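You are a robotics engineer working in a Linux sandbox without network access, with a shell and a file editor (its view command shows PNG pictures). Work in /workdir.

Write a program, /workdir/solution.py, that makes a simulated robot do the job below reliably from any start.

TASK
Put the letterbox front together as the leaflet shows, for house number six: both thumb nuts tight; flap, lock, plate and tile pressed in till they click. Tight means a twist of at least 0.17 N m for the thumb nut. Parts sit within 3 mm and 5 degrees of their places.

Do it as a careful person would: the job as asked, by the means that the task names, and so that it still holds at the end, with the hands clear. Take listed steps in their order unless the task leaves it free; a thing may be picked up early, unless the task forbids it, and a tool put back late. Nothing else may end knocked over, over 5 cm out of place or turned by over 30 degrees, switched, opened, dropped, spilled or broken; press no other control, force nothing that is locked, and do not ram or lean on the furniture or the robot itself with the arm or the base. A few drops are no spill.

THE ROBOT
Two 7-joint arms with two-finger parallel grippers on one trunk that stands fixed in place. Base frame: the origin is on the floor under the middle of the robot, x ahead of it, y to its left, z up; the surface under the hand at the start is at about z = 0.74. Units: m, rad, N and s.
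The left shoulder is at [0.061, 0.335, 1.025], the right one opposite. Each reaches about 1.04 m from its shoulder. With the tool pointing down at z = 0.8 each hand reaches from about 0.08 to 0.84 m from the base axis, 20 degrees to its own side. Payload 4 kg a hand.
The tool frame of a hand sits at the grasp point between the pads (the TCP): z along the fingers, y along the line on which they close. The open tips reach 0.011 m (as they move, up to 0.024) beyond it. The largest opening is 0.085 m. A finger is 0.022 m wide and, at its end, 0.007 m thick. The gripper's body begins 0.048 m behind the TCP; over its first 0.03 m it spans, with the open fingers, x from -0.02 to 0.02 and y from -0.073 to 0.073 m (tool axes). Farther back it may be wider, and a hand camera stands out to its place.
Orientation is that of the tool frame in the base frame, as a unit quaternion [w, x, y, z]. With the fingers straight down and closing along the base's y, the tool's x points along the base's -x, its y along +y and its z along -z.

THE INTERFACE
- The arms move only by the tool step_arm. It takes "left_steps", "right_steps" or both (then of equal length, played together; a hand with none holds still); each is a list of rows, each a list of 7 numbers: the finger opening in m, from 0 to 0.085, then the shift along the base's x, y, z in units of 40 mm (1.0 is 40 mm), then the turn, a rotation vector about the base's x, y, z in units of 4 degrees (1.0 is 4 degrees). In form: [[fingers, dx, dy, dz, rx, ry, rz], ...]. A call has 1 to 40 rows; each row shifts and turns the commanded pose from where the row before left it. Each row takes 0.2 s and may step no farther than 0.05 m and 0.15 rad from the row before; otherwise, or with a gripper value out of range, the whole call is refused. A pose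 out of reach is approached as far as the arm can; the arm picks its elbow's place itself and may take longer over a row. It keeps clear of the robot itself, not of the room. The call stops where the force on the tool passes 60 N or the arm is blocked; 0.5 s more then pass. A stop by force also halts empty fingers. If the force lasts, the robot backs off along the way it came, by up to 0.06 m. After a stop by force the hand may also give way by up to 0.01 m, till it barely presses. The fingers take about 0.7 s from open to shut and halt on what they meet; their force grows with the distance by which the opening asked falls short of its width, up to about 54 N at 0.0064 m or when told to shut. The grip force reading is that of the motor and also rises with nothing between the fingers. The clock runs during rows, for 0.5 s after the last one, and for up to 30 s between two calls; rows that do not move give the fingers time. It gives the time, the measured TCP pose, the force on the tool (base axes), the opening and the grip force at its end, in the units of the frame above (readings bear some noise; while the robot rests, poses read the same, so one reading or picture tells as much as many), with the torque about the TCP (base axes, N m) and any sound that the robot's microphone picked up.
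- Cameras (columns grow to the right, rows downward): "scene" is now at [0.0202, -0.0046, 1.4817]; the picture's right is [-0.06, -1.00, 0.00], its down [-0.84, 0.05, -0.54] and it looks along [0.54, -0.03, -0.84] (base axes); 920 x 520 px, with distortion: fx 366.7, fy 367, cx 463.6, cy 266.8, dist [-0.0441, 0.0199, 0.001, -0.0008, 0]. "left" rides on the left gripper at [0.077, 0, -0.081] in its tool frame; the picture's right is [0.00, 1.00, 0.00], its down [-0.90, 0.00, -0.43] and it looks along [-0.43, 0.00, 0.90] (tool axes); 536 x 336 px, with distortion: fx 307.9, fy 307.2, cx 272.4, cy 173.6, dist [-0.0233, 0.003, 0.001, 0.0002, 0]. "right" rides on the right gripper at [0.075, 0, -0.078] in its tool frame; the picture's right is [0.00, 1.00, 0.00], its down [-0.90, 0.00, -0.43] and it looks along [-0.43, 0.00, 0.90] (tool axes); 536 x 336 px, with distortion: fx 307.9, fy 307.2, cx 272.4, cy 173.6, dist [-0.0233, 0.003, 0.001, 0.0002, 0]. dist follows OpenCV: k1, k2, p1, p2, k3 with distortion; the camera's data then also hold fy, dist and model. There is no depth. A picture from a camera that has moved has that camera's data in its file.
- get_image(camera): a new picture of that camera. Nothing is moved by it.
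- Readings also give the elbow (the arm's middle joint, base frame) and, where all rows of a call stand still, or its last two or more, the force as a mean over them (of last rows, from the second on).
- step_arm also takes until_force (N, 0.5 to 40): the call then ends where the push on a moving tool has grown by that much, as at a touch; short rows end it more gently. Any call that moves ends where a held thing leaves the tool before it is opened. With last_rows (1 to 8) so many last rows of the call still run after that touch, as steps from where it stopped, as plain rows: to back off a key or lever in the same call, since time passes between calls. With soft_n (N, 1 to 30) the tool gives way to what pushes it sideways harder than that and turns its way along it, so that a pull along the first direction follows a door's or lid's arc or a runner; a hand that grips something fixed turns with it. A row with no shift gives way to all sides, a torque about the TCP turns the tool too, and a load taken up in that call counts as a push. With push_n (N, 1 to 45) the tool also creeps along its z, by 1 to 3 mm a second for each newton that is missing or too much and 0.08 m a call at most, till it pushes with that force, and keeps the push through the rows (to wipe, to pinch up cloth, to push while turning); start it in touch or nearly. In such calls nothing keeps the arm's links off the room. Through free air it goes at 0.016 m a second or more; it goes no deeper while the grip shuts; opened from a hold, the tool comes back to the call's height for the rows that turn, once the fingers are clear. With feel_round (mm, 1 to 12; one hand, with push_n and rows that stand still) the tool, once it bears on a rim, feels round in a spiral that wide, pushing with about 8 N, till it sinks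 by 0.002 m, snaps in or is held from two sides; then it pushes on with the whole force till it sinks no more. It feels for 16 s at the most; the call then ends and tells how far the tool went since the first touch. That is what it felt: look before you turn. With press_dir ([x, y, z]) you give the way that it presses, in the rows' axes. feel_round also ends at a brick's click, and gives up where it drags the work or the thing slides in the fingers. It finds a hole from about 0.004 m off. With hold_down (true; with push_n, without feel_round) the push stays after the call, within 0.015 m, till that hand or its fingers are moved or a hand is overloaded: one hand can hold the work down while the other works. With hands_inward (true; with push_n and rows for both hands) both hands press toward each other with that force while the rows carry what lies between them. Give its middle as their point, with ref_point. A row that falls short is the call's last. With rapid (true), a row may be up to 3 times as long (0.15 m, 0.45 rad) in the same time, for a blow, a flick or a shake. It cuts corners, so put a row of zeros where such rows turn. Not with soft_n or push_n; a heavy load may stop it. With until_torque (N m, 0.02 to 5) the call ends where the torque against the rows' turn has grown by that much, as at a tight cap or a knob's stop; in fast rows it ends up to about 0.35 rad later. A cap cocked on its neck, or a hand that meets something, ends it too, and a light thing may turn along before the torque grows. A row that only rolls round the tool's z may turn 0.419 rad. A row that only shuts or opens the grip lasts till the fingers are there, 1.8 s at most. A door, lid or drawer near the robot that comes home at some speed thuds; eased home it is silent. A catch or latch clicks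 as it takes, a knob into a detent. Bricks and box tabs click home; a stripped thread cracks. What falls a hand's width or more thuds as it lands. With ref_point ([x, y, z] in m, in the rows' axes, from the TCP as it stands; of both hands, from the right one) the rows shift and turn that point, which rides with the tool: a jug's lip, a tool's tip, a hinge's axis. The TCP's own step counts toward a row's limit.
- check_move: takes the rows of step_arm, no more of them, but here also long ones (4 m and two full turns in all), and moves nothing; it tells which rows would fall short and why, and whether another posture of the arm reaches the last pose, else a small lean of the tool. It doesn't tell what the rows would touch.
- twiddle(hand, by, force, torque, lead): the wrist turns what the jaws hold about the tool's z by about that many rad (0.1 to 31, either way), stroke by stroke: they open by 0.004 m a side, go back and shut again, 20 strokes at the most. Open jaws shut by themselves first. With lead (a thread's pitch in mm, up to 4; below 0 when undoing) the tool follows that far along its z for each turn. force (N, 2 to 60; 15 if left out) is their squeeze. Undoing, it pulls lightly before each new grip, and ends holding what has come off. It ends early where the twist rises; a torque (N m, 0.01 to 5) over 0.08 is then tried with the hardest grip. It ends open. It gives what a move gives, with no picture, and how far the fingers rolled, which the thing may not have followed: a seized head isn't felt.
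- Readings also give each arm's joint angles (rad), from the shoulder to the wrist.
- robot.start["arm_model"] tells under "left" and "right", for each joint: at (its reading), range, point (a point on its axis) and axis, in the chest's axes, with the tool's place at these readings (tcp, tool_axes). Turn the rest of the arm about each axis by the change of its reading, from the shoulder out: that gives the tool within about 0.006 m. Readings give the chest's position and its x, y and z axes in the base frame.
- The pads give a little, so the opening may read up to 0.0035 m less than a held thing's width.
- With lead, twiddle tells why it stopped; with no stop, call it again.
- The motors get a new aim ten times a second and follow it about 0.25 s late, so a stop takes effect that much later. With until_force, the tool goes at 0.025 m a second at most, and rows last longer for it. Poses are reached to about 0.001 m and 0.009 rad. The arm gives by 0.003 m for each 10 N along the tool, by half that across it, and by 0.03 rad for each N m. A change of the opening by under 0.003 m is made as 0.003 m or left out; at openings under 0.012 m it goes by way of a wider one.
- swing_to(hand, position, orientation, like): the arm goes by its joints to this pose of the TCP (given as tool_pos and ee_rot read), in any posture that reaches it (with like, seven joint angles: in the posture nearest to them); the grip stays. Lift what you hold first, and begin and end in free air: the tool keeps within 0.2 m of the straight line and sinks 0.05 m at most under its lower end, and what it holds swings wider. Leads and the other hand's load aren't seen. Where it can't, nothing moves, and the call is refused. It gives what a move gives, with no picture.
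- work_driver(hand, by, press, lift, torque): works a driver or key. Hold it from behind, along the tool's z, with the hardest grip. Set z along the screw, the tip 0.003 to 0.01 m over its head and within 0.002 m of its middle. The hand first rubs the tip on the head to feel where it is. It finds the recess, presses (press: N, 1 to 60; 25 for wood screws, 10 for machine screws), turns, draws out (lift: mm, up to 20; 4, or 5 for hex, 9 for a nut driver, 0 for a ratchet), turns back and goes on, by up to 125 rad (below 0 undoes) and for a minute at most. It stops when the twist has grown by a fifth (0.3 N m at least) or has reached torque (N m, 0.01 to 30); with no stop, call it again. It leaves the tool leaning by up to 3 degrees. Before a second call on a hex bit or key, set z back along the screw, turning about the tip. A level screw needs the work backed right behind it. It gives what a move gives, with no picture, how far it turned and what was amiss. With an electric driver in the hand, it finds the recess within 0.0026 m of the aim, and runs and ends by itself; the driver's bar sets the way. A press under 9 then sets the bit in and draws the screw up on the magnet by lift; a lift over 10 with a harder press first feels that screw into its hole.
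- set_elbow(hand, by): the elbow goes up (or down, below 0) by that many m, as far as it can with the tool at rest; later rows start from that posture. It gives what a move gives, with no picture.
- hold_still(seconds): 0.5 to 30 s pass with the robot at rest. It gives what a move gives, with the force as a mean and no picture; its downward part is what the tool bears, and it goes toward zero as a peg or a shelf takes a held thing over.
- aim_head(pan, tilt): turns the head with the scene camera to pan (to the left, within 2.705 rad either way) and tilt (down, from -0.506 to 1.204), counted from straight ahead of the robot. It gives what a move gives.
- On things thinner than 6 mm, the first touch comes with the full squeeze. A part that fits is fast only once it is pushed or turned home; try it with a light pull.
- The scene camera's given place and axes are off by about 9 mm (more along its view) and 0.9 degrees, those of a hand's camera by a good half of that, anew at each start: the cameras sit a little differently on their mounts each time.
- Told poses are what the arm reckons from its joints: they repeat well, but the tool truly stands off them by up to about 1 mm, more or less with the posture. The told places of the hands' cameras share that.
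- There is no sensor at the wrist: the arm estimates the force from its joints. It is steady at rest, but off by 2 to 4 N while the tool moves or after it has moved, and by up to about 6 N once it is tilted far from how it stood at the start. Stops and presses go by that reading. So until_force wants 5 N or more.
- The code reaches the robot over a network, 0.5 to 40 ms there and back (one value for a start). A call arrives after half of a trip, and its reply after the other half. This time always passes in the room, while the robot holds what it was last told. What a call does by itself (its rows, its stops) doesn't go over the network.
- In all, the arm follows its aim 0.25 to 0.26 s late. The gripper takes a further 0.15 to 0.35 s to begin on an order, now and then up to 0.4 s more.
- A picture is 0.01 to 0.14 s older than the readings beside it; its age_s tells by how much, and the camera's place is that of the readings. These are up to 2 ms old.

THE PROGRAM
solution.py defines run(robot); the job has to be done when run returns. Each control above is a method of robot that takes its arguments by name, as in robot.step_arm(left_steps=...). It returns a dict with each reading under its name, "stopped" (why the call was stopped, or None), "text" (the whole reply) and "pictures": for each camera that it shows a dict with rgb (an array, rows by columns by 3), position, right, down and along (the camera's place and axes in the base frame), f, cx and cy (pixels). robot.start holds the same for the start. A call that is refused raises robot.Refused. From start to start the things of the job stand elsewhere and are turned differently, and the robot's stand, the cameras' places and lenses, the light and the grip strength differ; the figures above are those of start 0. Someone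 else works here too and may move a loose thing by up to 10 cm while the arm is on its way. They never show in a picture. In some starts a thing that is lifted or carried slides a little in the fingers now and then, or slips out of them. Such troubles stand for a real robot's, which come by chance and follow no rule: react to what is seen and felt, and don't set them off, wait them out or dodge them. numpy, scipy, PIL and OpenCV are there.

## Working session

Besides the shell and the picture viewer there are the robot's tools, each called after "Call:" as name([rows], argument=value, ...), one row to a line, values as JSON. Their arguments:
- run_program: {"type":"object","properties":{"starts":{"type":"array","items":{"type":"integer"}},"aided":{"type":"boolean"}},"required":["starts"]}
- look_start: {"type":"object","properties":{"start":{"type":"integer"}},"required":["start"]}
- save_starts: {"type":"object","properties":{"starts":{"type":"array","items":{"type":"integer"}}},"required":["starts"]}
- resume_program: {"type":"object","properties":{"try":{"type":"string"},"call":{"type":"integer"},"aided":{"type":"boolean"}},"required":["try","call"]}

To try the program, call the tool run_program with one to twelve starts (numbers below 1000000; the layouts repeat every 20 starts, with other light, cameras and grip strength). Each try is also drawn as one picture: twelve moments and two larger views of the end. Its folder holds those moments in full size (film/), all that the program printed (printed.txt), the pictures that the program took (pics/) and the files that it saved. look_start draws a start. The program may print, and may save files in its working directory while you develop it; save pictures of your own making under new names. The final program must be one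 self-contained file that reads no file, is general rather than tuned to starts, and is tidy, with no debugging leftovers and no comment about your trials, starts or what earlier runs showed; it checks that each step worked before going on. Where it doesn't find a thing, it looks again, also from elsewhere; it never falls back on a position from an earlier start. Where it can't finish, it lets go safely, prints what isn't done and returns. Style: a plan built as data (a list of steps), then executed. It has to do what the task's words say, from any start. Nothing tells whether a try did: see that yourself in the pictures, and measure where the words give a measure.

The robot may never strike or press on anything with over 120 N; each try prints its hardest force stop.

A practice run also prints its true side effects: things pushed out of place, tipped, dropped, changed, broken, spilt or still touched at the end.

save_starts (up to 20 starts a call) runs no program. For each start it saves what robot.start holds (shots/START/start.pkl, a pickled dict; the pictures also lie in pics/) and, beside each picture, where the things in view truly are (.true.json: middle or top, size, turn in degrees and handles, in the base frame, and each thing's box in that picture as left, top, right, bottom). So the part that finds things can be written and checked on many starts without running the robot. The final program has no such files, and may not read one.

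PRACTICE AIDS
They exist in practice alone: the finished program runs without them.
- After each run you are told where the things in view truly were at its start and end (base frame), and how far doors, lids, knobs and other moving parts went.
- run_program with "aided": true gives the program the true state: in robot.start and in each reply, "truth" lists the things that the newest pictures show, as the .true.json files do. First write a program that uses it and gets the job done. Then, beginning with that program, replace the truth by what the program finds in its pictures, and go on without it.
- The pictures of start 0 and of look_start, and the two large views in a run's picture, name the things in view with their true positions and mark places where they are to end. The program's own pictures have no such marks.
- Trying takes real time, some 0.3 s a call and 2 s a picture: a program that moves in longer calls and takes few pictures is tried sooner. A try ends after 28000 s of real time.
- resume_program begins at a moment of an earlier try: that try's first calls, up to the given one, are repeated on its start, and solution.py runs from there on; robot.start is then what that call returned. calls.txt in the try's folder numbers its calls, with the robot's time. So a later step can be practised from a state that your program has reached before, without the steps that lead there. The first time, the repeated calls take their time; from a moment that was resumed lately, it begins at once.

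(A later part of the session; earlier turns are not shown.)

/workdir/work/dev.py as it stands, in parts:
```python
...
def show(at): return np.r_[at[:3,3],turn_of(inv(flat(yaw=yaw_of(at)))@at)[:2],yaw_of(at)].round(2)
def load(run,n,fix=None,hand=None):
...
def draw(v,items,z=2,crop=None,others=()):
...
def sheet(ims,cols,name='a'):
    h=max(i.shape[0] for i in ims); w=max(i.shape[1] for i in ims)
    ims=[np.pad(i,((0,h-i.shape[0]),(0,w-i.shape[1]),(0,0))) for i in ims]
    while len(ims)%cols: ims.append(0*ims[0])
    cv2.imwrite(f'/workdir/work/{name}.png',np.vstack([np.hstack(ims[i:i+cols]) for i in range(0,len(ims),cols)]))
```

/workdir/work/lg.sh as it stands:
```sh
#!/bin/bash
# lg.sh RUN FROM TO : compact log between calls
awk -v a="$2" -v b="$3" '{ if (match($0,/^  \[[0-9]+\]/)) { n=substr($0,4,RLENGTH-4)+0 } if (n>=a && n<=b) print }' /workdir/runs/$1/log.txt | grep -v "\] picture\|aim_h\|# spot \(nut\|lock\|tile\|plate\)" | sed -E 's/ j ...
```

```bash
cd /workdir && sed -n 700,1010p runs/022_start43/log.txt | grep -v "\] picture\|aim_h\|# spot \(lock\|tile\|plate\)\|swing\|# chose" | sed -E 's/ j \[[^]]*\]//; s/^  //; s/step_ //; s/the force on the tool changed by.*/touch/; s/\{.until_force.: 6\}/UF/' | cut -c1-150
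```

```text
[488] 1123.9 r  [457.1 -245.4 766.0 0.1 -0.2 -120.0] F [-0.6, -1.6, 0.9] w 24.9 
# gripped nut [457.6 -245.4 740.0 0.0 0.0 0.0] 0.59 offset [-0.1 0.4 -0.2 0.3 0.1 0.1]
[490] 1125.0 r  [457.5 -245.8 796.3 0.1 -0.2 -120.1] F [-1.8, -1.8, -2.9] w 24.9 
[491] 1130.5 r  [491.3 157.1 851.6 0.2 0.1 -91.6] F [-1.3, -2.6, -2.2] w 24.9 
# base panel [579.1 152.2 775.2 0.0 -0.0 177.7] 0.78
[493] 1132.5 r  [492.8 154.9 826.2 -0.1 -0.4 -92.3] F [-1.7, -1.0, -0.6] w 36.5 
# HOOK drop right nut 3 7 [493.2 155.1 800.2 -0.1 0.3 27.7]
# FAILED right nut the right hand did not get there: the held thing left the tool (hook) 
[494] 1133.8 r  [492.7 155.0 826.3 -0.1 -0.4 -92.3] F [-1.6, -0.9, -0.6] w 0.0 
[495] 1134.9 r  [492.7 155.0 826.3 -0.1 -0.4 -92.3] F [-1.4, -0.7, -0.4] w 10.1 
[496] 1136.0 r  [492.2 155.4 887.1 -0.1 -0.4 -92.3] F [0.1, -1.5, -1.6] w 10.1 
[497] 1142.2 r  [299.6 -479.7 1079.4 -0.1 0.1 90.0] F [-1.5, -0.7, -0.1] w 10.1 
# spot frame [568.0 123.0 740.0 0.0 0.0 -0.0] 0.90
[502] 1150.8 l  [596.6 149.6 929.9 0.1 -0.1 -119.7] F [-0.2, 0.0, 1.5] w 85.1 
# frame [579.2 119.5 740.3 0.0 0.0 178.2] 0.86
# spot nut [733.0 -138.0 740.0 0.0 0.0 -0.0] 0.35 False
[505] 1153.7 l  [510.8 185.3 900.7 -0.0 0.0 -120.2] F [-1.6, 0.6, 0.0] w 85.1 
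# recognise nut 1 [492.4 124.0 780.3 -26.7 3.1 -164.2] True 0.78 [493.2 155.1 800.2 -0.1 0.3 27.7] 2
[508] 1159.4 l  [516.2 149.0 894.8 -0.0 -0.1 -134.1] F [-0.4, -0.6, 1.4] w 85.1 
# recognise nut 1 [493.0 125.9 781.8 22.4 -15.6 28.6] True 0.77 [492.4 124.0 780.3 -26.7 3.1 -164.2] 1
# direct 40.00 True 0
[510] 1167.6 l  [301.1 480.6 1079.4 -0.1 0.1 -90.2] F [-1.6, -0.9, 1.1] w 85.1 
[513] 1174.1 r  [499.5 103.5 836.8 -22.3 -14.1 -151.5] F [-1.2, -0.9, -1.4] w 38.8 
# sight nut [492.3 127.3 783.3 22.6 -15.7 27.8] 0.67 8
[515] 1175.1 r  [499.1 107.5 832.3 -22.8 -13.9 -152.0] F [-1.8, -0.8, -0.8] w 38.8 
[516] 1176.8 r UF [500.8 112.5 823.6 -22.7 -13.8 -152.3] F [-2.4, -2.4, -0.3] w 38.8 ["stopped in row 6 (right hand): touch
# FAILED right nut the fingers met something over the nut 
[517] 1177.9 r  [500.6 112.7 824.1 -22.7 -13.8 -152.3] F [-3.1, -1.8, 0.9] w 48.8 
[518] 1179.0 r  [500.2 112.2 883.4 -22.7 -13.8 -152.3] F [-1.2, -2.1, -0.8] w 48.8 
[519] 1184.4 r  [300.6 -480.6 1078.6 0.3 0.0 90.0] F [-1.2, -0.9, -0.5] w 48.8 
# spot frame [568.0 123.0 740.0 0.0 0.0 -0.0] 0.90
[524] 1192.9 l  [596.8 149.3 929.9 0.1 0.1 -120.1] F [-1.8, -0.5, 0.7] w 85.1 
# frame [579.2 119.9 740.5 0.0 0.0 178.2] 0.86
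# spot nut [733.0 -138.0 740.0 0.0 0.0 -0.0] 0.35 False
[527] 1195.8 l  [509.3 158.1 900.5 0.1 0.1 -120.0] F [0.0, -1.1, 0.8] w 85.1 
# recognise nut 1 [496.3 112.4 786.6 49.0 1.6 -170.0] True 0.76 [492.3 127.3 783.3 22.6 -15.7 27.8] 2
[530] 1201.5 l  [508.4 145.3 901.3 -0.1 -0.2 -109.8] F [-1.4, -0.1, 1.7] w 85.1 
# recognise nut 1 [496.9 111.9 786.8 48.6 3.9 -171.4] True 0.83 [496.3 112.4 786.6 49.0 1.6 -170.0] 1
# direct 40.00 True 1
# drag nut [22.5 39.0 0.0] 24.37 [500.0 119.4 807.0]
[533] 1208.6 l  [500.9 119.1 850.5 -0.2 -0.3 -179.9] F [-0.5, -3.0, 2.1] w 0.0 
[534] 1211.0 l UF [499.8 119.2 831.4 0.1 0.0 179.8] F [-0.1, -0.4, 2.7] w 0.0 ["stopped in row 9 (left hand): touch
[535] 1214.8 l {'push_n': 8, 'press_dir': [0, 0, -1]} [522.2 157.4 823.2 0.1 0.0 179.8] F [-1.7, -0.6, 2.9] w 0.0 
[536] 1216.2 l  [522.5 156.8 868.5 0.1 0.0 179.8] F [-1.5, -1.2, 0.7] w 0.0 
[538] 1219.2 l  [553.9 151.4 899.5 0.1 0.1 -179.8] F [-1.6, -0.6, 0.9] w 85.1 
# recognise nut 1 [500.8 140.8 783.4 -0.7 0.1 76.2] True 0.50 [519.4 150.9 783.0 0.0 0.0 -171.4] 2
[541] 1225.1 l  [535.0 150.4 898.7 0.1 -0.0 -164.0] F [-1.5, -0.9, 2.2] w 85.1 
# recognise nut 0 [519.9 130.2 780.3 31.7 -1.8 0.3] True 0.52 [500.8 140.8 783.4 -0.7 0.1 76.2] 1
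[544] 1228.7 l  [579.9 173.4 911.5 -0.1 0.1 -149.5] F [-1.6, -1.1, 2.4] w 85.1 
# recognise nut 1 [515.8 129.0 775.0 -0.0 -0.0 0.3] True 0.64 [519.9 130.2 780.3 31.7 -1.8 0.3] 1
[547] 1232.6 l  [515.8 116.0 890.2 0.0 0.1 -149.7] F [-1.1, -0.3, 1.7] w 85.1 
# recognise nut 0 [499.8 107.4 784.2 -44.4 -0.3 0.6] True 0.45 [515.8 129.0 775.0 -0.0 -0.0 0.3] 1
# direct 40.00 True 0
[550] 1240.6 l  [527.8 129.6 832.0 0.1 -30.0 -179.8] F [-0.5, -0.2, 1.4] w 38.8 
# sight nut [508.8 134.2 775.3 0.1 0.0 0.1] 0.40 8
[552] 1241.5 l  [520.3 133.5 827.9 -0.0 -30.0 -179.9] F [-2.5, 0.6, 1.8] w 38.8 
[553] 1244.0 l UF [521.0 134.8 808.8 0.2 -30.0 -179.9] F [-0.9, -0.3, 2.6] w 38.8 ["stopped in row 9 (left hand): touch
[554] 1245.3 l  [521.3 139.4 810.4 -0.3 -30.0 -179.6] F [-2.7, 6.2, 4.9] w 24.9 
[555] 1246.3 l  [521.1 134.9 839.1 0.2 -30.0 -179.8] F [-1.9, -0.8, -0.5] w 0.0 ['stopped in row 3 (left hand): the held thing left the tool; the comm
# FAILED right nut the left hand did not get clear: stopped in row 3 (left hand): the held thing left the tool; the commanded pose is now the measured
[556] 1247.0 l  [521.1 134.9 839.0 0.2 -30.0 -179.8] F [-2.0, -0.6, -0.3] w 0.0 
[557] 1248.1 l  [521.1 134.9 839.1 0.2 -30.0 -179.8] F [-1.9, -0.7, -0.4] w 10.1 
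[558] 1249.2 l  [521.1 135.3 899.3 0.2 -29.9 -179.9] F [-0.4, -0.3, 1.1] w 10.1 
[559] 1253.8 l  [299.9 479.8 1079.1 -0.2 0.0 -89.8] F [-0.5, -0.7, 0.0] w 10.1 
# spot frame [568.0 123.0 740.0 0.0 0.0 -0.0] 0.87
[564] 1263.4 l  [596.9 151.5 930.2 0.1 0.1 -120.2] F [-2.1, -1.4, 0.0] w 85.1 
# frame [579.0 119.4 740.3 0.0 0.0 178.2] 0.86
# spot nut [733.0 -138.0 740.0 0.0 0.0 -0.0] 0.35 False
[567] 1266.3 l  [525.9 159.7 900.2 0.2 0.1 -120.2] F [-1.6, -1.6, 1.2] w 85.1 
# recognise nut 1 [484.0 98.0 740.0 0.0 0.0 -0.0] False 0.34 [508.5 129.4 804.1 -0.4 0.0 -0.1] 2
[570] 1272.2 l  [662.1 176.8 899.2 -0.1 0.1 -119.7] F [0.2, -0.9, 1.4] w 85.1 
# recognise nut 0 [633.8 151.5 781.1 4.5 -4.0 0.2] True 0.71 [644.6 146.8 766.0 0.0 0.0 -0.0] 2
[573] 1277.5 l  [651.9 182.0 896.4 -0.2 -0.0 -119.9] F [-0.5, -0.7, 2.0] w 85.1 
# recognise nut 0 [630.6 147.5 775.0 -0.0 -0.0 0.1] True 0.63 [633.8 151.5 781.1 4.5 -4.0 0.2] 1
[576] 1280.9 l  [677.4 207.9 890.2 0.2 -0.3 -119.8] F [-2.2, -0.1, 0.2] w 85.1 
# recognise nut 1 [640.5 152.5 793.1 17.5 40.6 -157.7] True 0.88 [630.6 147.5 775.0 -0.0 -0.0 0.1] 1
# direct 40.00 True 0
[578] 1288.1 l  [299.3 478.7 1080.6 -0.0 0.2 -90.3] F [-1.0, -1.6, 2.0] w 85.1 
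[581] 1297.7 r  [592.4 144.5 827.6 16.0 70.4 -157.8] F [-1.9, 1.2, -3.3] w 38.8 
# sight nut [633.5 144.6 792.8 18.0 38.7 -156.8] 0.41 8
[583] 1298.6 r  [591.0 138.3 824.1 16.4 68.5 -157.1] F [-1.5, 1.1, -1.2] w 38.8 
[584] 1300.6 r UF [600.2 138.2 814.1 16.3 68.0 -156.4] F [-1.3, 1.3, -2.3] w 38.8 ["stopped in row 7 (right hand): touch
# FAILED right nut the fingers met something over the nut 
[585] 1301.7 r  [600.1 138.2 814.1 16.3 68.0 -156.4] F [-1.5, 1.8, -2.2] w 48.8 
[586] 1302.8 r  [599.7 137.8 873.7 16.3 68.2 -156.2] F [-2.4, 2.3, -2.7] w 48.8 
[587] 1310.5 r  [300.0 -479.5 1081.2 0.4 0.1 90.0] F [-1.0, 0.6, -1.0] w 48.8 
# spot frame [568.0 123.0 740.0 0.0 0.0 -0.0] 0.87
[592] 1319.7 l  [596.1 149.6 929.6 -0.2 -0.0 -119.7] F [-1.5, -1.0, 0.7] w 85.1 
# frame [579.3 119.5 740.2 0.0 0.0 178.2] 0.86
# spot nut [733.0 -138.0 740.0 0.0 0.0 -0.0] 0.35 False
[595] 1322.4 l  [651.4 175.0 900.8 -0.0 0.0 -120.2] F [-1.2, -0.3, 1.0] w 85.1 
# recognise nut 1 [628.5 146.5 782.8 0.1 -0.2 -85.4] True 0.65 [633.5 144.6 792.8 18.0 38.7 -156.8] 2
[598] 1328.1 l  [644.1 178.3 898.0 0.0 0.0 -115.3] F [-0.9, -2.0, 0.4] w 85.1 
# recognise nut 1 [627.0 148.6 782.8 0.2 0.3 -120.3] True 0.64 [628.5 146.5 782.8 0.1 -0.2 -85.4] 1
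[601] 1331.9 l  [655.2 137.5 897.2 0.1 -0.1 -120.4] F [-1.6, -1.6, 0.1] w 85.1 
# recognise nut 1 [636.9 145.8 791.8 18.1 33.0 -160.8] True 0.76 [627.0 148.6 782.8 0.2 0.3 -120.3] 1
# direct 40.00 True 1
# drag nut [-12.5 21.7 0.0] 26.33 [636.5 145.2 812.0]
[604] 1338.7 l  [637.1 145.6 856.5 -0.1 0.0 -179.8] F [-1.3, 0.2, 0.2] w 0.0 
[605] 1341.6 l UF [635.5 146.0 823.7 0.3 -0.1 179.7] F [-1.1, -1.9, 1.7] w 0.0 
[606] 1344.1 l {'push_n': 8, 'press_dir': [0, 0, -1]} [623.2 167.0 812.7 0.3 0.0 179.7] F [-1.5, -0.9, 1.3] w 0.0 
[607] 1345.4 l  [623.4 166.7 857.5 0.3 0.0 179.7] F [-0.8, -0.5, 0.1] w 0.0 
[609] 1348.4 l  [659.0 168.1 899.8 -0.2 0.0 -179.8] F [-0.9, -1.6, 1.0] w 85.1 
# recognise nut 1 [626.8 142.1 783.0 0.2 0.9 -165.2] True 0.74 [624.4 167.5 783.0 0.0 0.0 -160.8] 2
[612] 1354.2 l  [660.8 150.7 897.9 -0.1 0.0 -165.4] F [-0.6, -1.2, 0.8] w 85.1 
# recognise nut 1 [638.5 141.9 792.6 -15.8 33.3 159.9] True 0.80 [626.8 142.1 783.0 0.2 0.9 -165.2] 1
# direct 40.00 True 0
[614] 1362.0 l  [298.9 480.9 1080.2 0.0 -0.2 -90.2] F [-0.4, -1.0, 0.9] w 85.1 
[617] 1369.8 r  [596.1 146.0 832.3 -14.7 62.9 159.9] F [-1.7, -0.1, -4.1] w 38.8 
# sight nut [632.2 142.1 793.5 -15.0 34.9 160.7] 0.41 8
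[619] 1370.7 r  [591.7 146.3 828.1 -13.5 64.8 160.7] F [-0.5, 0.8, -1.9] w 38.8 
[620] 1373.0 r UF [605.8 145.4 809.6 -13.8 64.7 160.7] F [-2.9, 1.7, -2.5] w 38.8 
[621] 1374.0 r  [605.4 147.0 810.3 -13.9 64.6 160.6] F [-1.7, 1.8, -2.8] w 38.8 
[622] 1374.8 r  [605.3 146.9 810.2 -13.9 64.6 160.6] F [-1.6, 1.9, -3.0] w 38.8 
[623] 1376.0 r  [605.1 147.2 810.8 -13.9 64.7 160.6] F [-2.1, 2.6, -1.6] w 23.9 
[624] 1377.1 r  [604.4 146.5 840.0 -13.9 64.6 160.6] F [-0.5, 2.0, -3.4] w 0.0 ['stopped in row 3 (right hand): the held thing left the tool; the comm
# FAILED right nut the right hand did not get clear: stopped in row 3 (right hand): the held thing left the tool; the commanded pose is now the measur
[625] 1377.8 r  [604.4 146.5 839.8 -13.8 64.7 160.7] F [-0.7, 2.1, -3.3] w 0.0 
[626] 1378.9 r  [604.5 146.4 839.7 -13.8 64.7 160.7] F [-0.8, 2.0, -3.5] w 10.1 
[627] 1380.0 r  [604.3 146.3 900.4 -13.9 64.6 160.6] F [-1.4, 2.3, -3.6] w 10.1 
[628] 1386.0 r  [299.6 -478.7 1080.4 -0.2 -0.2 89.9] F [-1.2, 0.1, -0.2] w 10.1 
# spot frame [568.0 123.0 740.0 0.0 0.0 -0.0] 0.87
[633] 1395.6 l  [596.4 149.1 930.0 0.2 0.3 -119.6] F [-0.2, 0.4, 0.1] w 85.1 
# frame [579.3 119.4 740.1 0.0 0.0 178.2] 0.87
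# spot nut [733.0 -138.0 740.0 0.0 0.0 -0.0] 0.34 False
[636] 1398.4 l  [649.1 172.4 899.6 -0.2 -0.3 -120.1] F [-0.9, 0.4, 1.0] w 85.1 
# recognise nut 2 [624.6 147.5 781.1 4.1 -1.9 0.1] True 0.73 [631.5 141.4 822.6 -15.0 34.8 160.6] 2
[639] 1404.0 l  [641.5 177.2 896.9 0.2 -0.1 -120.2] F [-1.2, -0.8, -0.5] w 85.1 
# recognise nut 1 [635.3 155.0 790.8 -4.0 -40.9 34.1] True 0.83 [624.6 147.5 781.1 4.1 -1.9 0.1] 1
# direct 40.00 True 0
[642] 1413.1 l  [619.0 147.7 842.3 3.9 -19.0 -145.8] F [-0.7, -1.6, 0.3] w 38.4 
# sight nut [636.4 154.4 788.5 -4.9 -43.7 33.5] 0.67 8
[644] 1414.1 l  [620.6 149.2 835.5 5.3 -16.2 -146.6] F [-1.4, -0.5, 1.2] w 38.4 
[645] 1416.4 l UF [633.0 155.4 819.6 4.9 -16.0 -146.5] F [-0.8, -0.1, 1.7] w 38.4 
[646] 1417.3 l  [633.0 155.3 819.8 4.9 -16.0 -146.5] F [-0.9, -0.1, 1.8] w 38.4 
[647] 1418.2 l  [633.6 156.4 819.6 5.3 -16.4 -146.6] F [-1.8, 0.1, 0.7] w 38.4 
[648] 1419.1 l  [633.6 156.4 819.6 5.3 -16.2 -146.6] F [-1.3, -0.3, 0.1] w 38.4 
[649] 1420.6 l  [634.1 156.4 821.6 5.4 -16.2 -146.0] F [-1.1, -2.4, 4.0] w 0.0 
# FAILED right nut the fingers did not close on the nut 
[650] 1422.0 l  [634.2 156.0 820.3 5.0 -15.9 -146.1] F [-0.7, 0.0, 3.7] w 10.1 
[651] 1423.2 l  [633.8 156.2 879.1 5.0 -16.1 -146.4] F [-0.6, -0.6, 2.8] w 10.1 
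[652] 1427.8 l  [299.3 479.4 1080.7 0.3 -0.2 -89.8] F [-2.2, -1.7, 1.4] w 10.1 
# spot frame [568.0 123.0 740.0 0.0 0.0 -0.0] 0.88
[657] 1438.1 l  [596.9 151.0 928.8 -0.3 0.3 -120.1] F [-2.1, -0.7, 2.6] w 85.1 
# frame [579.2 119.3 740.2 0.0 0.0 178.3] 0.86
# spot nut [733.0 -138.0 740.0 0.0 0.0 -0.0] 0.35 False
[660] 1441.0 l  [653.6 184.6 899.7 -0.1 -0.1 -120.1] F [-1.9, -1.5, 0.1] w 85.1 
# recognise nut 1 [635.6 153.9 788.2 -4.8 -45.8 33.5] True 0.70 [636.4 154.4 788.5 -4.9 -43.7 33.5] 2
[663] 1446.0 l  [651.9 185.0 903.1 0.4 0.2 -116.5] F [-0.9, 0.0, 0.8] w 85.1 
# recognise nut 1 [635.3 153.7 787.5 -4.2 -48.8 33.1] True 0.77 [635.6 153.9 788.2 -4.8 -45.8 33.5] 1
# direct 40.00 True 1
[665] 1454.3 l  [298.3 480.6 1081.1 -0.2 -0.2 -90.0] F [-1.7, -1.8, 1.4] w 85.1 
[668] 1461.5 r  [604.1 137.0 834.4 4.6 18.8 -146.9] F [-1.1, -0.8, -2.0] w 38.8 
# sight nut [632.1 151.3 786.2 -4.4 -50.6 33.2] 0.65 8
[670] 1462.5 r  [603.8 136.5 828.0 4.6 20.5 -146.5] F [-1.9, 0.3, -0.7] w 38.8 
[671] 1464.8 r UF [618.1 144.6 814.4 4.7 20.6 -147.0] F [-1.4, -0.2, -0.1] w 38.8 
[672] 1465.9 r  [618.1 144.6 814.4 4.7 20.6 -147.0] F [-1.7, -0.1, -0.2] w 25.3 
[673] 1467.0 r  [617.7 144.4 844.2 4.7 20.6 -147.0] F [-2.0, -0.1, -2.4] w 25.3 
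[674] 1470.8 r  [622.4 280.6 791.9 -0.1 60.1 -179.9] F [-1.3, 0.5, -3.6] w 25.3 
[675] 1473.8 r UF [623.3 280.6 768.4 -0.1 60.3 -179.9] F [-1.1, 1.0, -1.4] w 25.3 ["stopped in row 12 (right hand): touch
[676] 1474.8 r  [623.3 280.5 768.3 -0.1 60.3 -179.9] F [-0.8, 0.8, -1.9] w 33.6 
[677] 1476.2 r  [622.6 279.9 813.2 -0.1 60.3 -179.9] F [-2.7, 0.6, -3.4] w 33.6 
[678] 1482.8 r  [300.0 -479.9 1081.2 0.0 -0.2 90.0] F [-2.0, 0.6, -0.3] w 33.6 
[681] 1489.8 l  [670.6 312.3 900.1 0.2 -0.1 -119.7] F [-1.7, -0.2, 0.1] w 85.1 
# recognise nut 0 [651.8 282.4 740.0 0.0 0.0 -0.0] False 0.99 [653.2 281.0 756.5 -0.1 -90.3 0.3] 2
[684] 1493.9 l  [669.4 312.6 855.3 -0.1 0.2 -120.4] F [-1.2, -1.3, 0.7] w 85.1 
# recognise nut 0 [651.8 282.4 740.0 0.0 0.0 -0.0] False 0.99 [651.8 282.4 740.0 0.0 0.0 -0.0] 1
# direct 4.79 False 0
[687] 1500.5 l  [651.1 282.7 793.7 -0.1 -0.1 120.2] F [-1.9, 0.1, 1.9] w 39.1 
# sight nut [651.5 281.0 740.0 -0.0 -0.0 -0.0] 0.67 8
[689] 1501.4 l  [651.4 280.5 787.7 -0.1 -0.1 119.7] F [-1.9, -1.2, 1.8] w 39.1 
[690] 1503.7 l UF [652.0 282.0 765.9 0.2 0.1 120.1] F [-1.0, -1.4, 1.2] w 39.1 
[691] 1504.6 l  [651.7 280.9 766.0 0.2 0.1 120.0] F [-1.7, -1.3, 1.0] w 39.1 
[692] 1505.9 l  [651.7 280.9 766.1 0.2 0.1 120.0] F [-1.8, -0.7, 1.0] w 24.9 
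# gripped nut [651.4 280.7 739.9 -0.0 -0.0 0.0] 0.69 offset [0.2 -0.4 -0.4 0.3 -0.1 -0.1]
[694] 1507.0 l  [651.7 280.9 796.1 0.2 0.1 120.0] F [-0.8, -1.1, 0.4] w 24.9 
[695] 1509.0 l  [582.9 228.0 820.3 -0.1 -0.2 106.5] F [0.5, 1.3, 0.7] w 0.0 ['stopped in row 7 (left hand): the held thing left the tool; the commande
# FAILED right nut the left hand did not get there: stopped in row 7 (left hand): the held thing left the tool; the commanded pose is now the measured
[696] 1509.7 l  [582.7 227.9 820.1 -0.0 -0.2 106.5] F [-1.1, 1.0, 0.5] w 0.0 
[697] 1510.8 l  [582.7 227.9 820.1 -0.0 -0.2 106.5] F [-1.1, 1.0, 0.5] w 10.1 
[698] 1511.9 l  [582.9 228.5 880.5 -0.1 -0.2 106.5] F [-1.5, -0.2, 0.3] w 10.1 
[699] 1517.7 l  [299.1 479.8 1079.9 -0.2 0.0 -90.0] F [-0.5, -1.0, 1.1] w 10.1 
```

```bash
cd /workdir && grep -n "confirm\|FAILED\|HOOK" runs/022_start48/log.txt | cut -c1-200 | tail -22; cat work/t35.py; cat work/t34.py
```

```text
91:# confirm flap [0.6 0.8 0.0 -0.0 -0.0 -0.0] 0.52 2.67 0.40 None
116:# HOOK drop hatch 18 23 [557.5 -28.7 844.2 -0.3 -0.2 -179.6]
117:# FAILED hatch the left hand did not get there: the held thing left the tool (hook) 
202:# confirm hatch [0.1 -0.2 -0.1 -0.0 -0.0 -0.4] 0.83 0.85 0.51 0.90
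246:# confirm panel [-0.7 0.6 0.1 -0.0 -0.0 0.0] 0.86 1.38 0.42 0.97
270:# HOOK drop left nut 22 25 [578.2 -18.0 826.1 -0.2 -0.2 29.3]
271:# FAILED left nut the left hand did not get there: the held thing left the tool (hook) 
361:# confirm left nut [-1.4 0.6 -0.0 -0.0 -0.0 0.0] 0.62 1.55 0.00 None
384:# HOOK drop right nut 8 21 [434.2 -157.4 800.9 -0.2 -0.4 16.8]
385:# FAILED right nut the right hand did not get there: the held thing left the tool (hook) 
526:# confirm right nut [0.0 1.0 -0.0 0.0 0.0 0.0] 0.69 1.01 0.01 None
602:# confirm lock [-0.9 -0.4 0.0 0.0 -0.0 0.1] 0.97 1.02 0.14 None
656:# confirm plate [1.8 0.1 0.0 0.0 0.0 -0.1] 0.76 1.76 0.06 0.11
661:# confirm plate [4.3 0.2 0.0 0.0 -0.0 0.3] 0.82 4.26 0.27 0.29
790:# confirm tile [-1.1 -0.1 -0.0 -0.0 -0.0 -0.1] 0.89 1.08 0.15 0.93
exec(open('/workdir/work/dev.py').read())
ims=[]
for a in sys.argv[1:]:
    r,n=a.split('/'); v=load(r,int(n)); im=draw(v,[],z=1); im=cv2.resize(im,(536,336)); cv2.putText(im,a,(2,14),0,.5,(255,255,255),1); ims.append(im)
sheet(ims,3)
# replay recognise on logged hunts
exec(open('/workdir/work/dev.py').read())
import re
from multiprocessing import Pool
KEY={'flap':'flap','hatch':'hatch','panel':'face panel','nut':'nut','lock':'lock','plate':'plate','tile':'tile'}
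def setup(run,n,scenes,stepname):
    v=load(run,n); s=v.state
    j=Job.__new__(Job); j.doubted=False; j.frame=s['frame']; j.bias=s['bias']
    j.fitted={k:Thing(kind,at) for k,(kind,at) in s['fitted'].items()}
    th=lambda t: Thing(t[0],t[1],LIES[t[0]][t[2]],t[3])
    j.loose=[th(t) for t in s['loose']]; j.wanted=s['wanted'] and th(s['wanted'])
    j.step=[x for x in PLAN if x.name==stepname][0]
    j.overview=Overview(load(run,scenes[-1])); j.overview.compare(load(run,scenes[0]))
    return v,j
def job(a):
    run,n,scenes,stepname,kind,near,cells,old=a
    v,j=setup(run,n,scenes,stepname)
    t,m=j.recognise(v,kind,near,cells)
    if t is None: return run,n,kind,cells,0,None,None,old,None,None
    c=apply(t.own,(np.array(cloud(SHAPES[kind]).min(0))+cloud(SHAPES[kind]).max(0))/2)
    T=[x for x in v.truth or [] if KEY[kind] in x['name'] and 'rest' not in x['name']]
    if not T: return run,n,kind,cells,m,99,None,old,(t.at,LIES[kind].index(t.shape)),None
    x=min(T,key=lambda x:norm(np.array(x['centre'])*1000-c))
    d=np.array(x['centre'])*1000-c
    return run,n,kind,cells,m,norm(d),abs(tilt_of(t.own)-x['tilt']),old,(t.at,LIES[kind].index(t.shape)),x
def jobs(pattern,kinds):
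    out=[]
    for d in sorted(glob.glob('/workdir/runs/'+pattern)):
        run=os.path.basename(d); scenes=[]; cnt={}
        for l in open(d+'/log.txt'):
            if l.startswith('# STEP'): step=l[7:].strip(); scenes=[]
            m=re.match(r'  \[(\d+)\] picture (\w+)',l)
            if m:
                n=int(m.group(1))
                if m.group(2)=='scene': scenes=scenes+[n]
            m=re.match(r'# recognise (\w+) .*?([\d.]+) \[([^\]]*)\] (\d)$',l.strip())
            if m and m.group(1) in kinds:
                p=list(map(float,m.group(3).split())); cnt[step]=cnt.get(step,0)+1
                if cnt[step]<=8: out.append((run,n,scenes,step,m.group(1),flat(*p[:3],p[5])@pose(turn=(p[3],p[4],0)),int(m.group(4)),float(m.group(2))))
    return out
if __name__=='__main__':
    J=jobs(sys.argv[1],sys.argv[2].split(','))
    with Pool(2) as p: R=p.map(job,J,1)
    pickle.dump([r[:8] for r in R],open('/workdir/work/rec.pkl','wb'))
    for kind in sys.argv[2].split(','):
        ok=lambda r: r[5] is not None and r[5]<7 and r[6]<(8 if kind in('flap','hatch','panel') else 25)
        print(kind,'right',np.sort([r[4] for r in R if r[2]==kind and ok(r)]).round(2))
        for r in R:
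            if r[2]==kind and not ok(r) and r[4]>0.4: print('   wrong',r[0],r[1],r[3],'m %.2f err %.0f'%r[4:6],'believed',show(r[8][0]).round(),'lie',r[8][1],'truth',r[9] and ((np.array(r[9]['centre'])*1000).round(),r[9]['tilt']))
```

```bash
cd /workdir && grep -n "FAILED\|STEP\|HOOK" runs/022_start49/log.txt | cut -c1-160; n=$(grep -n "HOOK drop left nut\|HOOK drop right nut" runs/022_start49/log.txt | tail -1 | cut -d: -f1); sed -n "$n,+75p" runs/022_start49/log.txt | grep -v "\] picture\|aim_h\|# spot \(lock\|tile\|plate\)\|swing\|# chose" | sed -E 's/ j \[[^]]*\]//; s/^  //; s/step_ //; s/the force on the tool changed by.*/touch/; s/\{.until_force.: 6\}/UF/' | cut -c1-150
```

```text
5:# STEP flap
62:# FAILED flap the fingers did not close on the flap 
130:# STEP hatch
171:# FAILED hatch the frame is not where it was 
199:# FAILED hatch the hatch does not lie in its place 
281:# STEP panel
303:# HOOK drop panel 21 32 [391.4 164.1 813.8 -0.8 -0.6 157.8]
304:# FAILED panel the left hand did not get there: the held thing left the tool (hook) 
401:# STEP left nut
428:# HOOK drop left nut 4 7 [370.9 -14.9 800.8 -0.2 0.2 26.2]
429:# FAILED left nut the right hand did not get there: the held thing left the tool (hook) 
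468:# FAILED left nut the left hand did not get clear: stopped in row 3 (left hand): the held thing left the tool; the commanded pose is now the measured one 
589:# STEP right nut
616:# HOOK drop right nut 6 7 [467.3 126.8 801.4 0.0 -0.3 26.2]
617:# FAILED right nut the right hand did not get there: the held thing left the tool (hook) 
664:# FAILED right nut the frame is not where it was 
711:# FAILED right nut the frame is not where it was 
755:# FAILED right nut the frame is not where it was 
802:# FAILED right nut the frame is not where it was 
846:# FAILED right nut the frame is not where it was 
892:# FAILED right nut the frame is not where it was 
# HOOK drop right nut 6 7 [467.3 126.8 801.4 0.0 -0.3 26.2]
# FAILED right nut the right hand did not get there: the held thing left the tool (hook) 
[420] 1041.8 r  [467.2 126.1 826.9 0.2 -0.1 -93.9] F [0.9, 1.4, 1.9] w 24.5 
[421] 1042.9 r  [467.3 126.2 857.2 0.2 -0.1 -93.9] F [3.6, 1.0, -1.9] w 24.5 
[422] 1047.5 r  [347.0 -97.7 794.6 -0.4 -0.3 -120.1] F [3.6, 1.4, 1.4] w 24.5 
[423] 1049.7 r UF [346.9 -96.7 777.6 -0.0 0.0 -120.1] F [3.3, 0.5, 2.8] w 24.5 ["stopped in row 8 (right hand): touch
[424] 1050.6 r  [347.8 -96.7 777.4 -0.0 0.0 -120.1] F [3.3, -0.1, 3.1] w 32.6 
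[425] 1051.9 r  [347.4 -97.1 822.7 -0.0 0.0 -120.1] F [-0.8, 1.8, -0.5] w 32.6 
[426] 1053.0 r  [347.3 -96.6 822.6 0.2 -0.3 -120.1] F [-1.0, 1.2, -0.3] w 42.8 
[427] 1054.1 r  [347.3 -96.9 882.4 0.3 -0.3 -120.1] F [1.0, 2.4, -0.5] w 42.8 
[428] 1059.5 r  [300.1 -480.8 1080.0 -0.2 -0.2 90.0] F [1.3, 2.4, -1.2] w 42.8 
# spot frame [361.0 81.0 740.0 0.0 0.0 -125.0] 0.89
[433] 1069.4 l  [419.4 87.2 929.4 0.1 0.2 -155.0] F [1.7, -0.2, 1.5] w 85.3 
# frame [390.8 73.3 740.2 -0.0 0.0 56.4] 0.95
# spot nut [322.0 -90.0 740.0 0.0 0.0 -0.0] 0.72 False
[436] 1073.0 l  [387.2 -97.5 900.2 -0.1 -0.5 179.9] F [1.1, -1.7, 1.2] w 85.3 
# recognise nut 0 [349.0 -96.2 740.0 0.0 0.0 -0.0] False 0.98 [351.8 -97.7 740.0 0.0 0.0 -0.0] 2
[439] 1077.1 l  [383.7 -96.3 854.7 0.0 0.3 -179.7] F [1.5, -4.0, 0.0] w 85.3 
# recognise nut 0 [349.0 -95.5 740.0 0.0 0.0 -0.0] False 0.99 [349.0 -96.2 740.0 0.0 0.0 -0.0] 1
# direct 4.71 False 0
[442] 1084.1 l  [348.7 -95.8 794.3 -0.0 0.0 59.6] F [-0.3, -0.9, 2.5] w 39.1 
# sight nut [349.2 -96.1 740.0 -0.0 0.0 -0.0] 0.88 8
[444] 1085.1 l  [348.9 -95.8 787.1 0.0 0.0 60.1] F [3.1, -0.6, 2.1] w 39.1 
[445] 1087.4 l UF [348.8 -96.5 766.1 0.0 0.0 60.1] F [1.2, -2.9, -0.1] w 39.1 
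[446] 1088.3 l  [348.9 -96.5 766.3 0.0 0.0 60.1] F [1.2, -2.9, -0.3] w 39.1 
[447] 1089.2 l  [349.7 -95.4 765.2 0.0 0.0 60.1] F [2.1, -3.9, -1.3] w 39.1 
[448] 1090.2 l  [349.7 -95.5 765.2 0.0 0.0 60.1] F [2.1, -3.9, -1.2] w 39.1 
[449] 1091.5 l  [348.9 -96.5 765.4 0.0 0.0 60.3] F [2.7, -1.0, -1.0] w 24.5 
# gripped nut [348.7 -96.1 740.0 -0.0 0.0 0.0] 0.55 offset [0.3 -0.1 0.5 0.1 -0.0 -0.1]
[451] 1092.6 l  [349.6 -96.1 795.9 0.0 0.0 60.3] F [1.2, -2.1, 0.7] w 24.5 
[452] 1097.5 l  [466.8 126.1 850.6 0.2 0.0 87.0] F [3.3, -1.7, 0.7] w 24.5 
# base panel [420.3 56.5 775.0 0.0 0.0 55.9] 0.38
# FAILED right nut the frame is not where it was 
[454] 1098.3 l  [466.8 126.0 850.7 0.2 0.0 87.0] F [3.6, -1.7, 1.0] w 24.5 
[455] 1099.4 l  [467.0 126.1 880.4 0.2 0.0 87.0] F [1.6, -1.7, 0.8] w 24.5 
[456] 1104.0 l  [349.3 -96.1 795.3 0.0 0.0 60.3] F [3.3, 0.6, -1.1] w 24.5 
[457] 1107.1 l UF [348.9 -97.1 765.3 0.0 0.0 60.3] F [0.8, -2.4, 1.8] w 24.5 ["stopped in row 13 (left hand): touch
[458] 1108.2 l  [348.9 -97.1 765.2 0.0 0.0 60.3] F [0.8, -2.5, 1.4] w 33.3 
[459] 1109.6 l  [349.4 -97.6 810.6 0.0 0.0 60.3] F [2.7, -2.0, 0.1] w 33.3 
[460] 1110.7 l  [349.4 -97.6 810.6 0.0 0.0 60.3] F [2.6, -2.2, 0.2] w 43.2 
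[461] 1111.8 l  [349.1 -96.8 870.2 -0.0 0.2 60.3] F [0.5, -1.1, 0.4] w 43.2 
[462] 1118.8 l  [300.3 480.8 1080.1 0.2 -0.2 -90.1] F [0.7, -1.7, 0.1] w 43.2 
# spot frame [361.0 81.0 740.0 0.0 0.0 -125.0] 0.89
[467] 1129.3 l  [422.4 87.5 929.2 0.0 0.1 -154.8] F [-0.5, -2.3, 1.0] w 85.3 
# frame [391.0 73.5 740.2 -0.0 0.0 56.4] 0.94
# spot nut [322.0 -93.0 740.0 0.0 0.0 -0.0] 0.72 False
[470] 1132.9 l  [386.9 -100.8 899.6 -0.3 0.1 179.9] F [0.1, -0.9, 0.0] w 85.3 
# recognise nut 0 [349.9 -97.0 740.0 0.0 0.0 -0.0] False 0.98 [352.0 -100.5 740.0 0.0 0.0 -0.0] 2
[473] 1137.2 l  [384.6 -96.3 855.2 0.0 -0.1 179.9] F [1.1, -1.9, -0.1] w 85.3 
```

```bash
cd /workdir && bash work/lg.sh 022_start48 400 460 150 | tail -70; sed -n 650,662p runs/022_start48/log.txt | cut -c1-120
```

```text
[400] 1095.1 r  [496.8 -23.6 809.6 0.1 -43.0 121.5] F [0.4, 0.7, 1.2] w 30.2 
[401] 1096.5 r  [497.0 -23.6 854.3 0.1 -43.0 121.5] F [1.3, 1.4, 0.3] w 30.2 
# chose right 1.84 [(51, 577, 58)]
[403] 1104.0 r  [487.0 26.3 854.2 -0.3 -0.2 -89.0] F [0.9, 0.7, 0.4] w 85.3 
# base panel [492.0 -20.9 774.9 -0.0 -0.0 -179.3] 0.78
# keyway -59.25 0.45
# chose right 9.49 [(24, 545, 51), (84, 545, 51)]
[406] 1108.0 r  [488.8 -12.3 843.9 0.1 0.3 -118.4] F [0.7, 0.7, 0.9] w 34.6 
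[407] 1110.5 r UF [489.3 -13.5 818.1 0.3 -0.2 -118.3] F [-0.2, -0.3, 0.9] w 34.6 
[408] 1111.4 r  [488.5 -13.0 818.7 -0.1 -0.1 -118.6] F [0.2, -0.3, 1.1] w 34.6 
[409] 1112.3 r  [488.6 -13.0 818.9 -0.1 0.1 -118.6] F [0.1, -0.3, 1.2] w 34.6 
[410] 1113.7 r  [488.8 -13.1 819.0 0.0 0.0 -118.7] F [0.0, 0.2, 1.9] w 22.7 
[411] 1116.0 r  [490.2 -13.0 819.0 0.4 -0.0 -59.5] F [2.4, 0.1, 3.3] w 22.7 
[412] 1117.1 r  [488.9 -13.0 818.0 -0.1 0.1 -59.5] F [1.2, 0.6, 1.0] w 34.9 
[413] 1118.5 r  [489.1 -13.5 858.1 -0.1 0.1 -59.5] F [1.3, -0.4, 0.8] w 34.9 
# chose right 1.53 [(51, 574, 58)]
[415] 1121.7 r  [488.9 22.2 854.3 -0.2 0.1 -89.0] F [0.4, -0.9, 0.6] w 85.3 
# base panel [492.0 -20.7 775.0 -0.0 -0.0 -179.3] 0.83
# keyway 1.00 0.47
# chose right 10.01 [(54, 546, 51)]
[418] 1125.6 r  [488.7 -12.8 844.3 0.3 0.2 -89.3] F [1.3, 0.1, 0.9] w 0.0 
[419] 1126.5 r  [488.6 -12.4 842.5 0.3 -0.3 -89.5] F [0.8, 0.3, 1.5] w 0.0 
[420] 1127.4 r  [489.2 -13.0 841.2 -0.2 0.1 -89.5] F [1.4, 0.5, 1.6] w 0.0 
[421] 1128.4 r  [489.1 -13.0 841.2 -0.2 0.1 -89.5] F [1.2, 0.6, 1.4] w 0.0 
[422] 1130.5 r UF [489.0 -12.9 825.5 0.3 -0.0 -89.0] F [0.5, -1.0, 2.1] w 0.0 ["stopped in row 8 (right hand): touch
[423] 1131.5 r  [489.1 -12.8 825.4 0.4 -0.1 -89.0] F [-0.6, -2.5, 8.5] w 0.0 
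[424] 1132.4 r  [489.3 -12.7 825.4 0.4 -0.1 -89.0] F [-1.1, -3.1, 12.1] w 0.0 
[425] 1133.3 r  [489.7 -12.4 824.5 0.5 -0.2 -89.0] F [-2.0, -4.1, 16.7] w 0.0 
[426] 1134.3 r  [489.4 -12.3 824.0 0.5 -0.2 -89.0] F [-2.6, -5.0, 19.0] w 0.0 
[427] 1135.2 r  [489.4 -12.5 819.8 0.5 -0.2 -89.0] F [-1.8, -4.8, 17.1] w 0.0 ['heard: snap']
# pushed 2.10 [-1.8 -4.8 17.1] -5.70 1
[428] 1136.1 r  [488.3 -12.3 819.7 0.3 -0.0 -89.0] F [2.0, -1.0, 1.8] w 0.0 
[429] 1137.5 r  [488.7 -13.2 859.2 0.3 0.2 -89.0] F [1.1, 0.2, 1.4] w 0.0 
# chose right 1.46 [(51, 580, 61)]
[431] 1140.7 r  [488.6 22.8 877.2 -0.1 -0.2 -89.3] F [0.7, 0.6, 0.3] w 85.3 
# base panel [492.1 -20.7 775.0 -0.0 -0.0 -179.2] 0.71
# confirm lock [-0.9 -0.4 0.0 0.0 -0.0 0.1] 0.97 1.02 0.14 None
# STEP plate
[433] 1147.9 r  [299.6 -481.0 1079.3 0.0 -0.3 89.8] F [0.1, 0.0, 0.4] w 85.3 
[434] 1149.2 swing r  [299.5 -480.2 1080.3 0.0 -0.3 89.7] F [0.3, -0.7, 1.2] w 85.3 
# chose right 1.84 [(-75, 480, 48)]
[438] 1154.1 r  [510.2 -255.6 864.4 -0.0 0.2 115.3] F [0.8, 1.4, 1.9] w 85.3 
# sight plate [494.3 -227.7 739.9 -0.0 0.0 88.1] 1.20 24
# direct 7.87 False 0
# chose right 7.87 [(-106, 454, 37), (-106, 449, 33), (-32, 580, 59), (-32, 571, 53)]
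[441] 1157.8 r  [493.8 -228.1 796.5 0.2 0.2 88.0] F [0.9, 0.2, 1.4] w 38.2 
# sight plate [495.1 -227.2 739.8 -0.0 0.0 87.9] 0.93 8
[443] 1158.8 r  [495.5 -226.7 790.7 -0.2 -0.3 88.0] F [-0.3, 0.4, 1.5] w 38.2 
[444] 1161.1 r UF [494.4 -227.4 767.9 0.2 0.2 88.0] F [1.0, 0.3, 0.5] w 38.2 
[445] 1162.1 r  [494.5 -227.4 768.2 0.2 0.2 88.0] F [0.9, 0.2, 0.3] w 38.2 
[446] 1163.0 r  [495.5 -227.3 769.5 -0.3 0.2 87.5] F [-0.2, 0.9, 1.0] w 38.2 
[447] 1163.9 r  [495.6 -227.2 768.4 0.2 0.2 88.0] F [-0.1, 0.5, 0.5] w 38.2 
[448] 1165.2 r  [495.5 -227.1 768.5 0.2 0.2 88.0] F [-0.4, 0.8, 1.2] w 24.1 
# gripped plate [495.8 -226.7 739.9 -0.0 0.0 88.4] 0.82 offset [0.3 0.0 0.2 -0.2 -0.2 0.4]
[450] 1166.4 r  [495.1 -226.8 798.6 0.2 0.2 88.0] F [0.5, -0.1, 0.2] w 24.1 
[451] 1170.5 r  [533.8 -29.0 853.1 0.1 -0.1 179.9] F [0.7, 0.0, 0.2] w 24.1 
# held plate [-0.1 0.1 0.0 0.0 -0.2 -0.0] 0.90
# base panel [495.0 -19.3 774.9 -0.0 0.0 -179.2] 0.84
[453] 1172.5 r  [536.8 -26.7 821.9 0.0 0.5 -179.3] F [0.9, -1.0, 0.7] w 24.1 
# held plate [-0.1 0.1 0.1 -0.0 0.1 -0.0] 0.84
# base panel [499.9 -19.5 775.1 -0.0 0.0 -179.1] 0.67
[455] 1173.5 r  [539.0 -27.2 818.7 0.0 0.5 -179.3] F [0.4, 0.1, 0.5] w 24.1 
[456] 1174.5 r  [539.8 -26.9 818.6 0.5 -0.0 -179.2] F [0.7, 0.7, 0.2] w 24.1 
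[457] 1175.4 r  [540.1 -26.6 818.8 0.5 -0.1 -179.7] F [-1.2, 0.6, 1.6] w 24.1 
[458] 1176.8 r UF [541.1 -27.5 812.6 0.5 -0.0 -179.8] F [0.5, 0.1, 3.0] w 24.1 ["stopped in row 4 (right hand): touch
# landed 3.95 [0.4 0.5 4.0 0.2 -0.2 -0.3]
# base panel [502.1 -19.4 775.1 -0.0 0.0 -179.2] 0.73
[460] 1185.0 r {'push_n': 12, 'feel_round': 3, 'press_dir': [0, 0, -1]} [533.8 -25.8 809.4 0.2 -0.0 -179.5] F [-3.3, -3.6, 12.3] w 24.1 ['the right to
# felt 0.75 [9.9 -1.4 0.8 -0.0 -0.2 -0.0]
  [467] 1192.1 step_ r  [533.3 -26.1 808.1 0.2 0.3 -179.7] F [0.3, -1.2, 1.9] w 32.8 j [0.2 0.9 -0.6 1.4 0.6 1.0 -1.0] 
  [468] 1193.4 step_ r  [534.1 -25.9 848.3 0.2 -0.2 -179.8] F [0.3, 0.1, 0.5] w 32.8 j [0.2 0.9 -0.7 1.3 0.6 1.1 -0.9] 
# chose right 1.58 [(-30, 627, 69)]
  [470] 1195.5 step_ r  [578.5 -25.8 884.1 0.5 -0.6 -179.1] F [0.4, -0.6, 1.6] w 85.3 j [0.2 0.9 -0.7 1.1 0.5 1.3 -0.8] 
  [471] picture right
# base panel [501.8 -18.4 774.9 0.0 -0.0 -179.3] 0.73
# confirm plate [1.8 0.1 0.0 0.0 0.0 -0.1] 0.76 1.76 0.06 0.11
# chose right 1.60 [(-35, 633, 72)]
  [473] 1197.5 step_ r  [578.5 -28.5 909.4 0.2 -0.5 176.0] F [1.4, 0.2, 0.6] w 85.3 j [0.2 0.9 -0.7 1.1 0.5 1.3 -0.9] 
  [474] picture right
# base panel [503.1 -18.4 774.9 0.0 -0.0 -179.4] 0.73
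# confirm plate [4.3 0.2 0.0 0.0 -0.0 0.3] 0.82 4.26 0.27 0.29
# STEP tile
```

```bash
cd /workdir && cat > work/t40.py <<'E'
exec(open('/workdir/work/dev.py').read())
ims=[]
for n in (432,452,454,459,471,474):
    try: v=load('022_start48',n)
    except Exception as e: print(n,e); continue
    st=v.state; P=st['frame']@st['fitted']['panel'][1]
    T=[x for x in v.truth if 'face panel'==x['name'] or 'panel' in x['name']]
    print(n,show(P),[(x['name'],x['centre']) for x in T])
    ims.append(draw(v,[('panel',P)],z=1))
sheet(ims,3)
E
python3 work/t40.py
```

```text
432 [ 492.    -20.7   775.      0.      0.   -179.31] [('face panel', [0.492, -0.019, 0.78]), ('panel rest', [0.341, 0.166, 0.746])]
452 [ 492.13  -20.72  775.      0.      0.   -179.19] [('face panel', [0.492, -0.019, 0.78]), ('panel rest', [0.341, 0.166, 0.746])]
454 [ 495.    -19.32  775.      0.      0.   -179.25] [('face panel', [0.492, -0.019, 0.78]), ('panel rest', [0.341, 0.166, 0.746])]
459 [ 499.86  -19.46  775.      0.      0.   -179.13] [('face panel', [0.493, -0.019, 0.78]), ('panel rest', [0.341, 0.166, 0.746])]
471 [ 502.08  -19.35  775.      0.      0.   -179.16] [('face panel', [0.493, -0.018, 0.78]), ('panel rest', [0.341, 0.166, 0.746])]
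474 [ 501.81  -18.44  775.      0.      0.   -179.32] [('face panel', [0.493, -0.018, 0.78]), ('panel rest', [0.341, 0.166, 0.746])]
```

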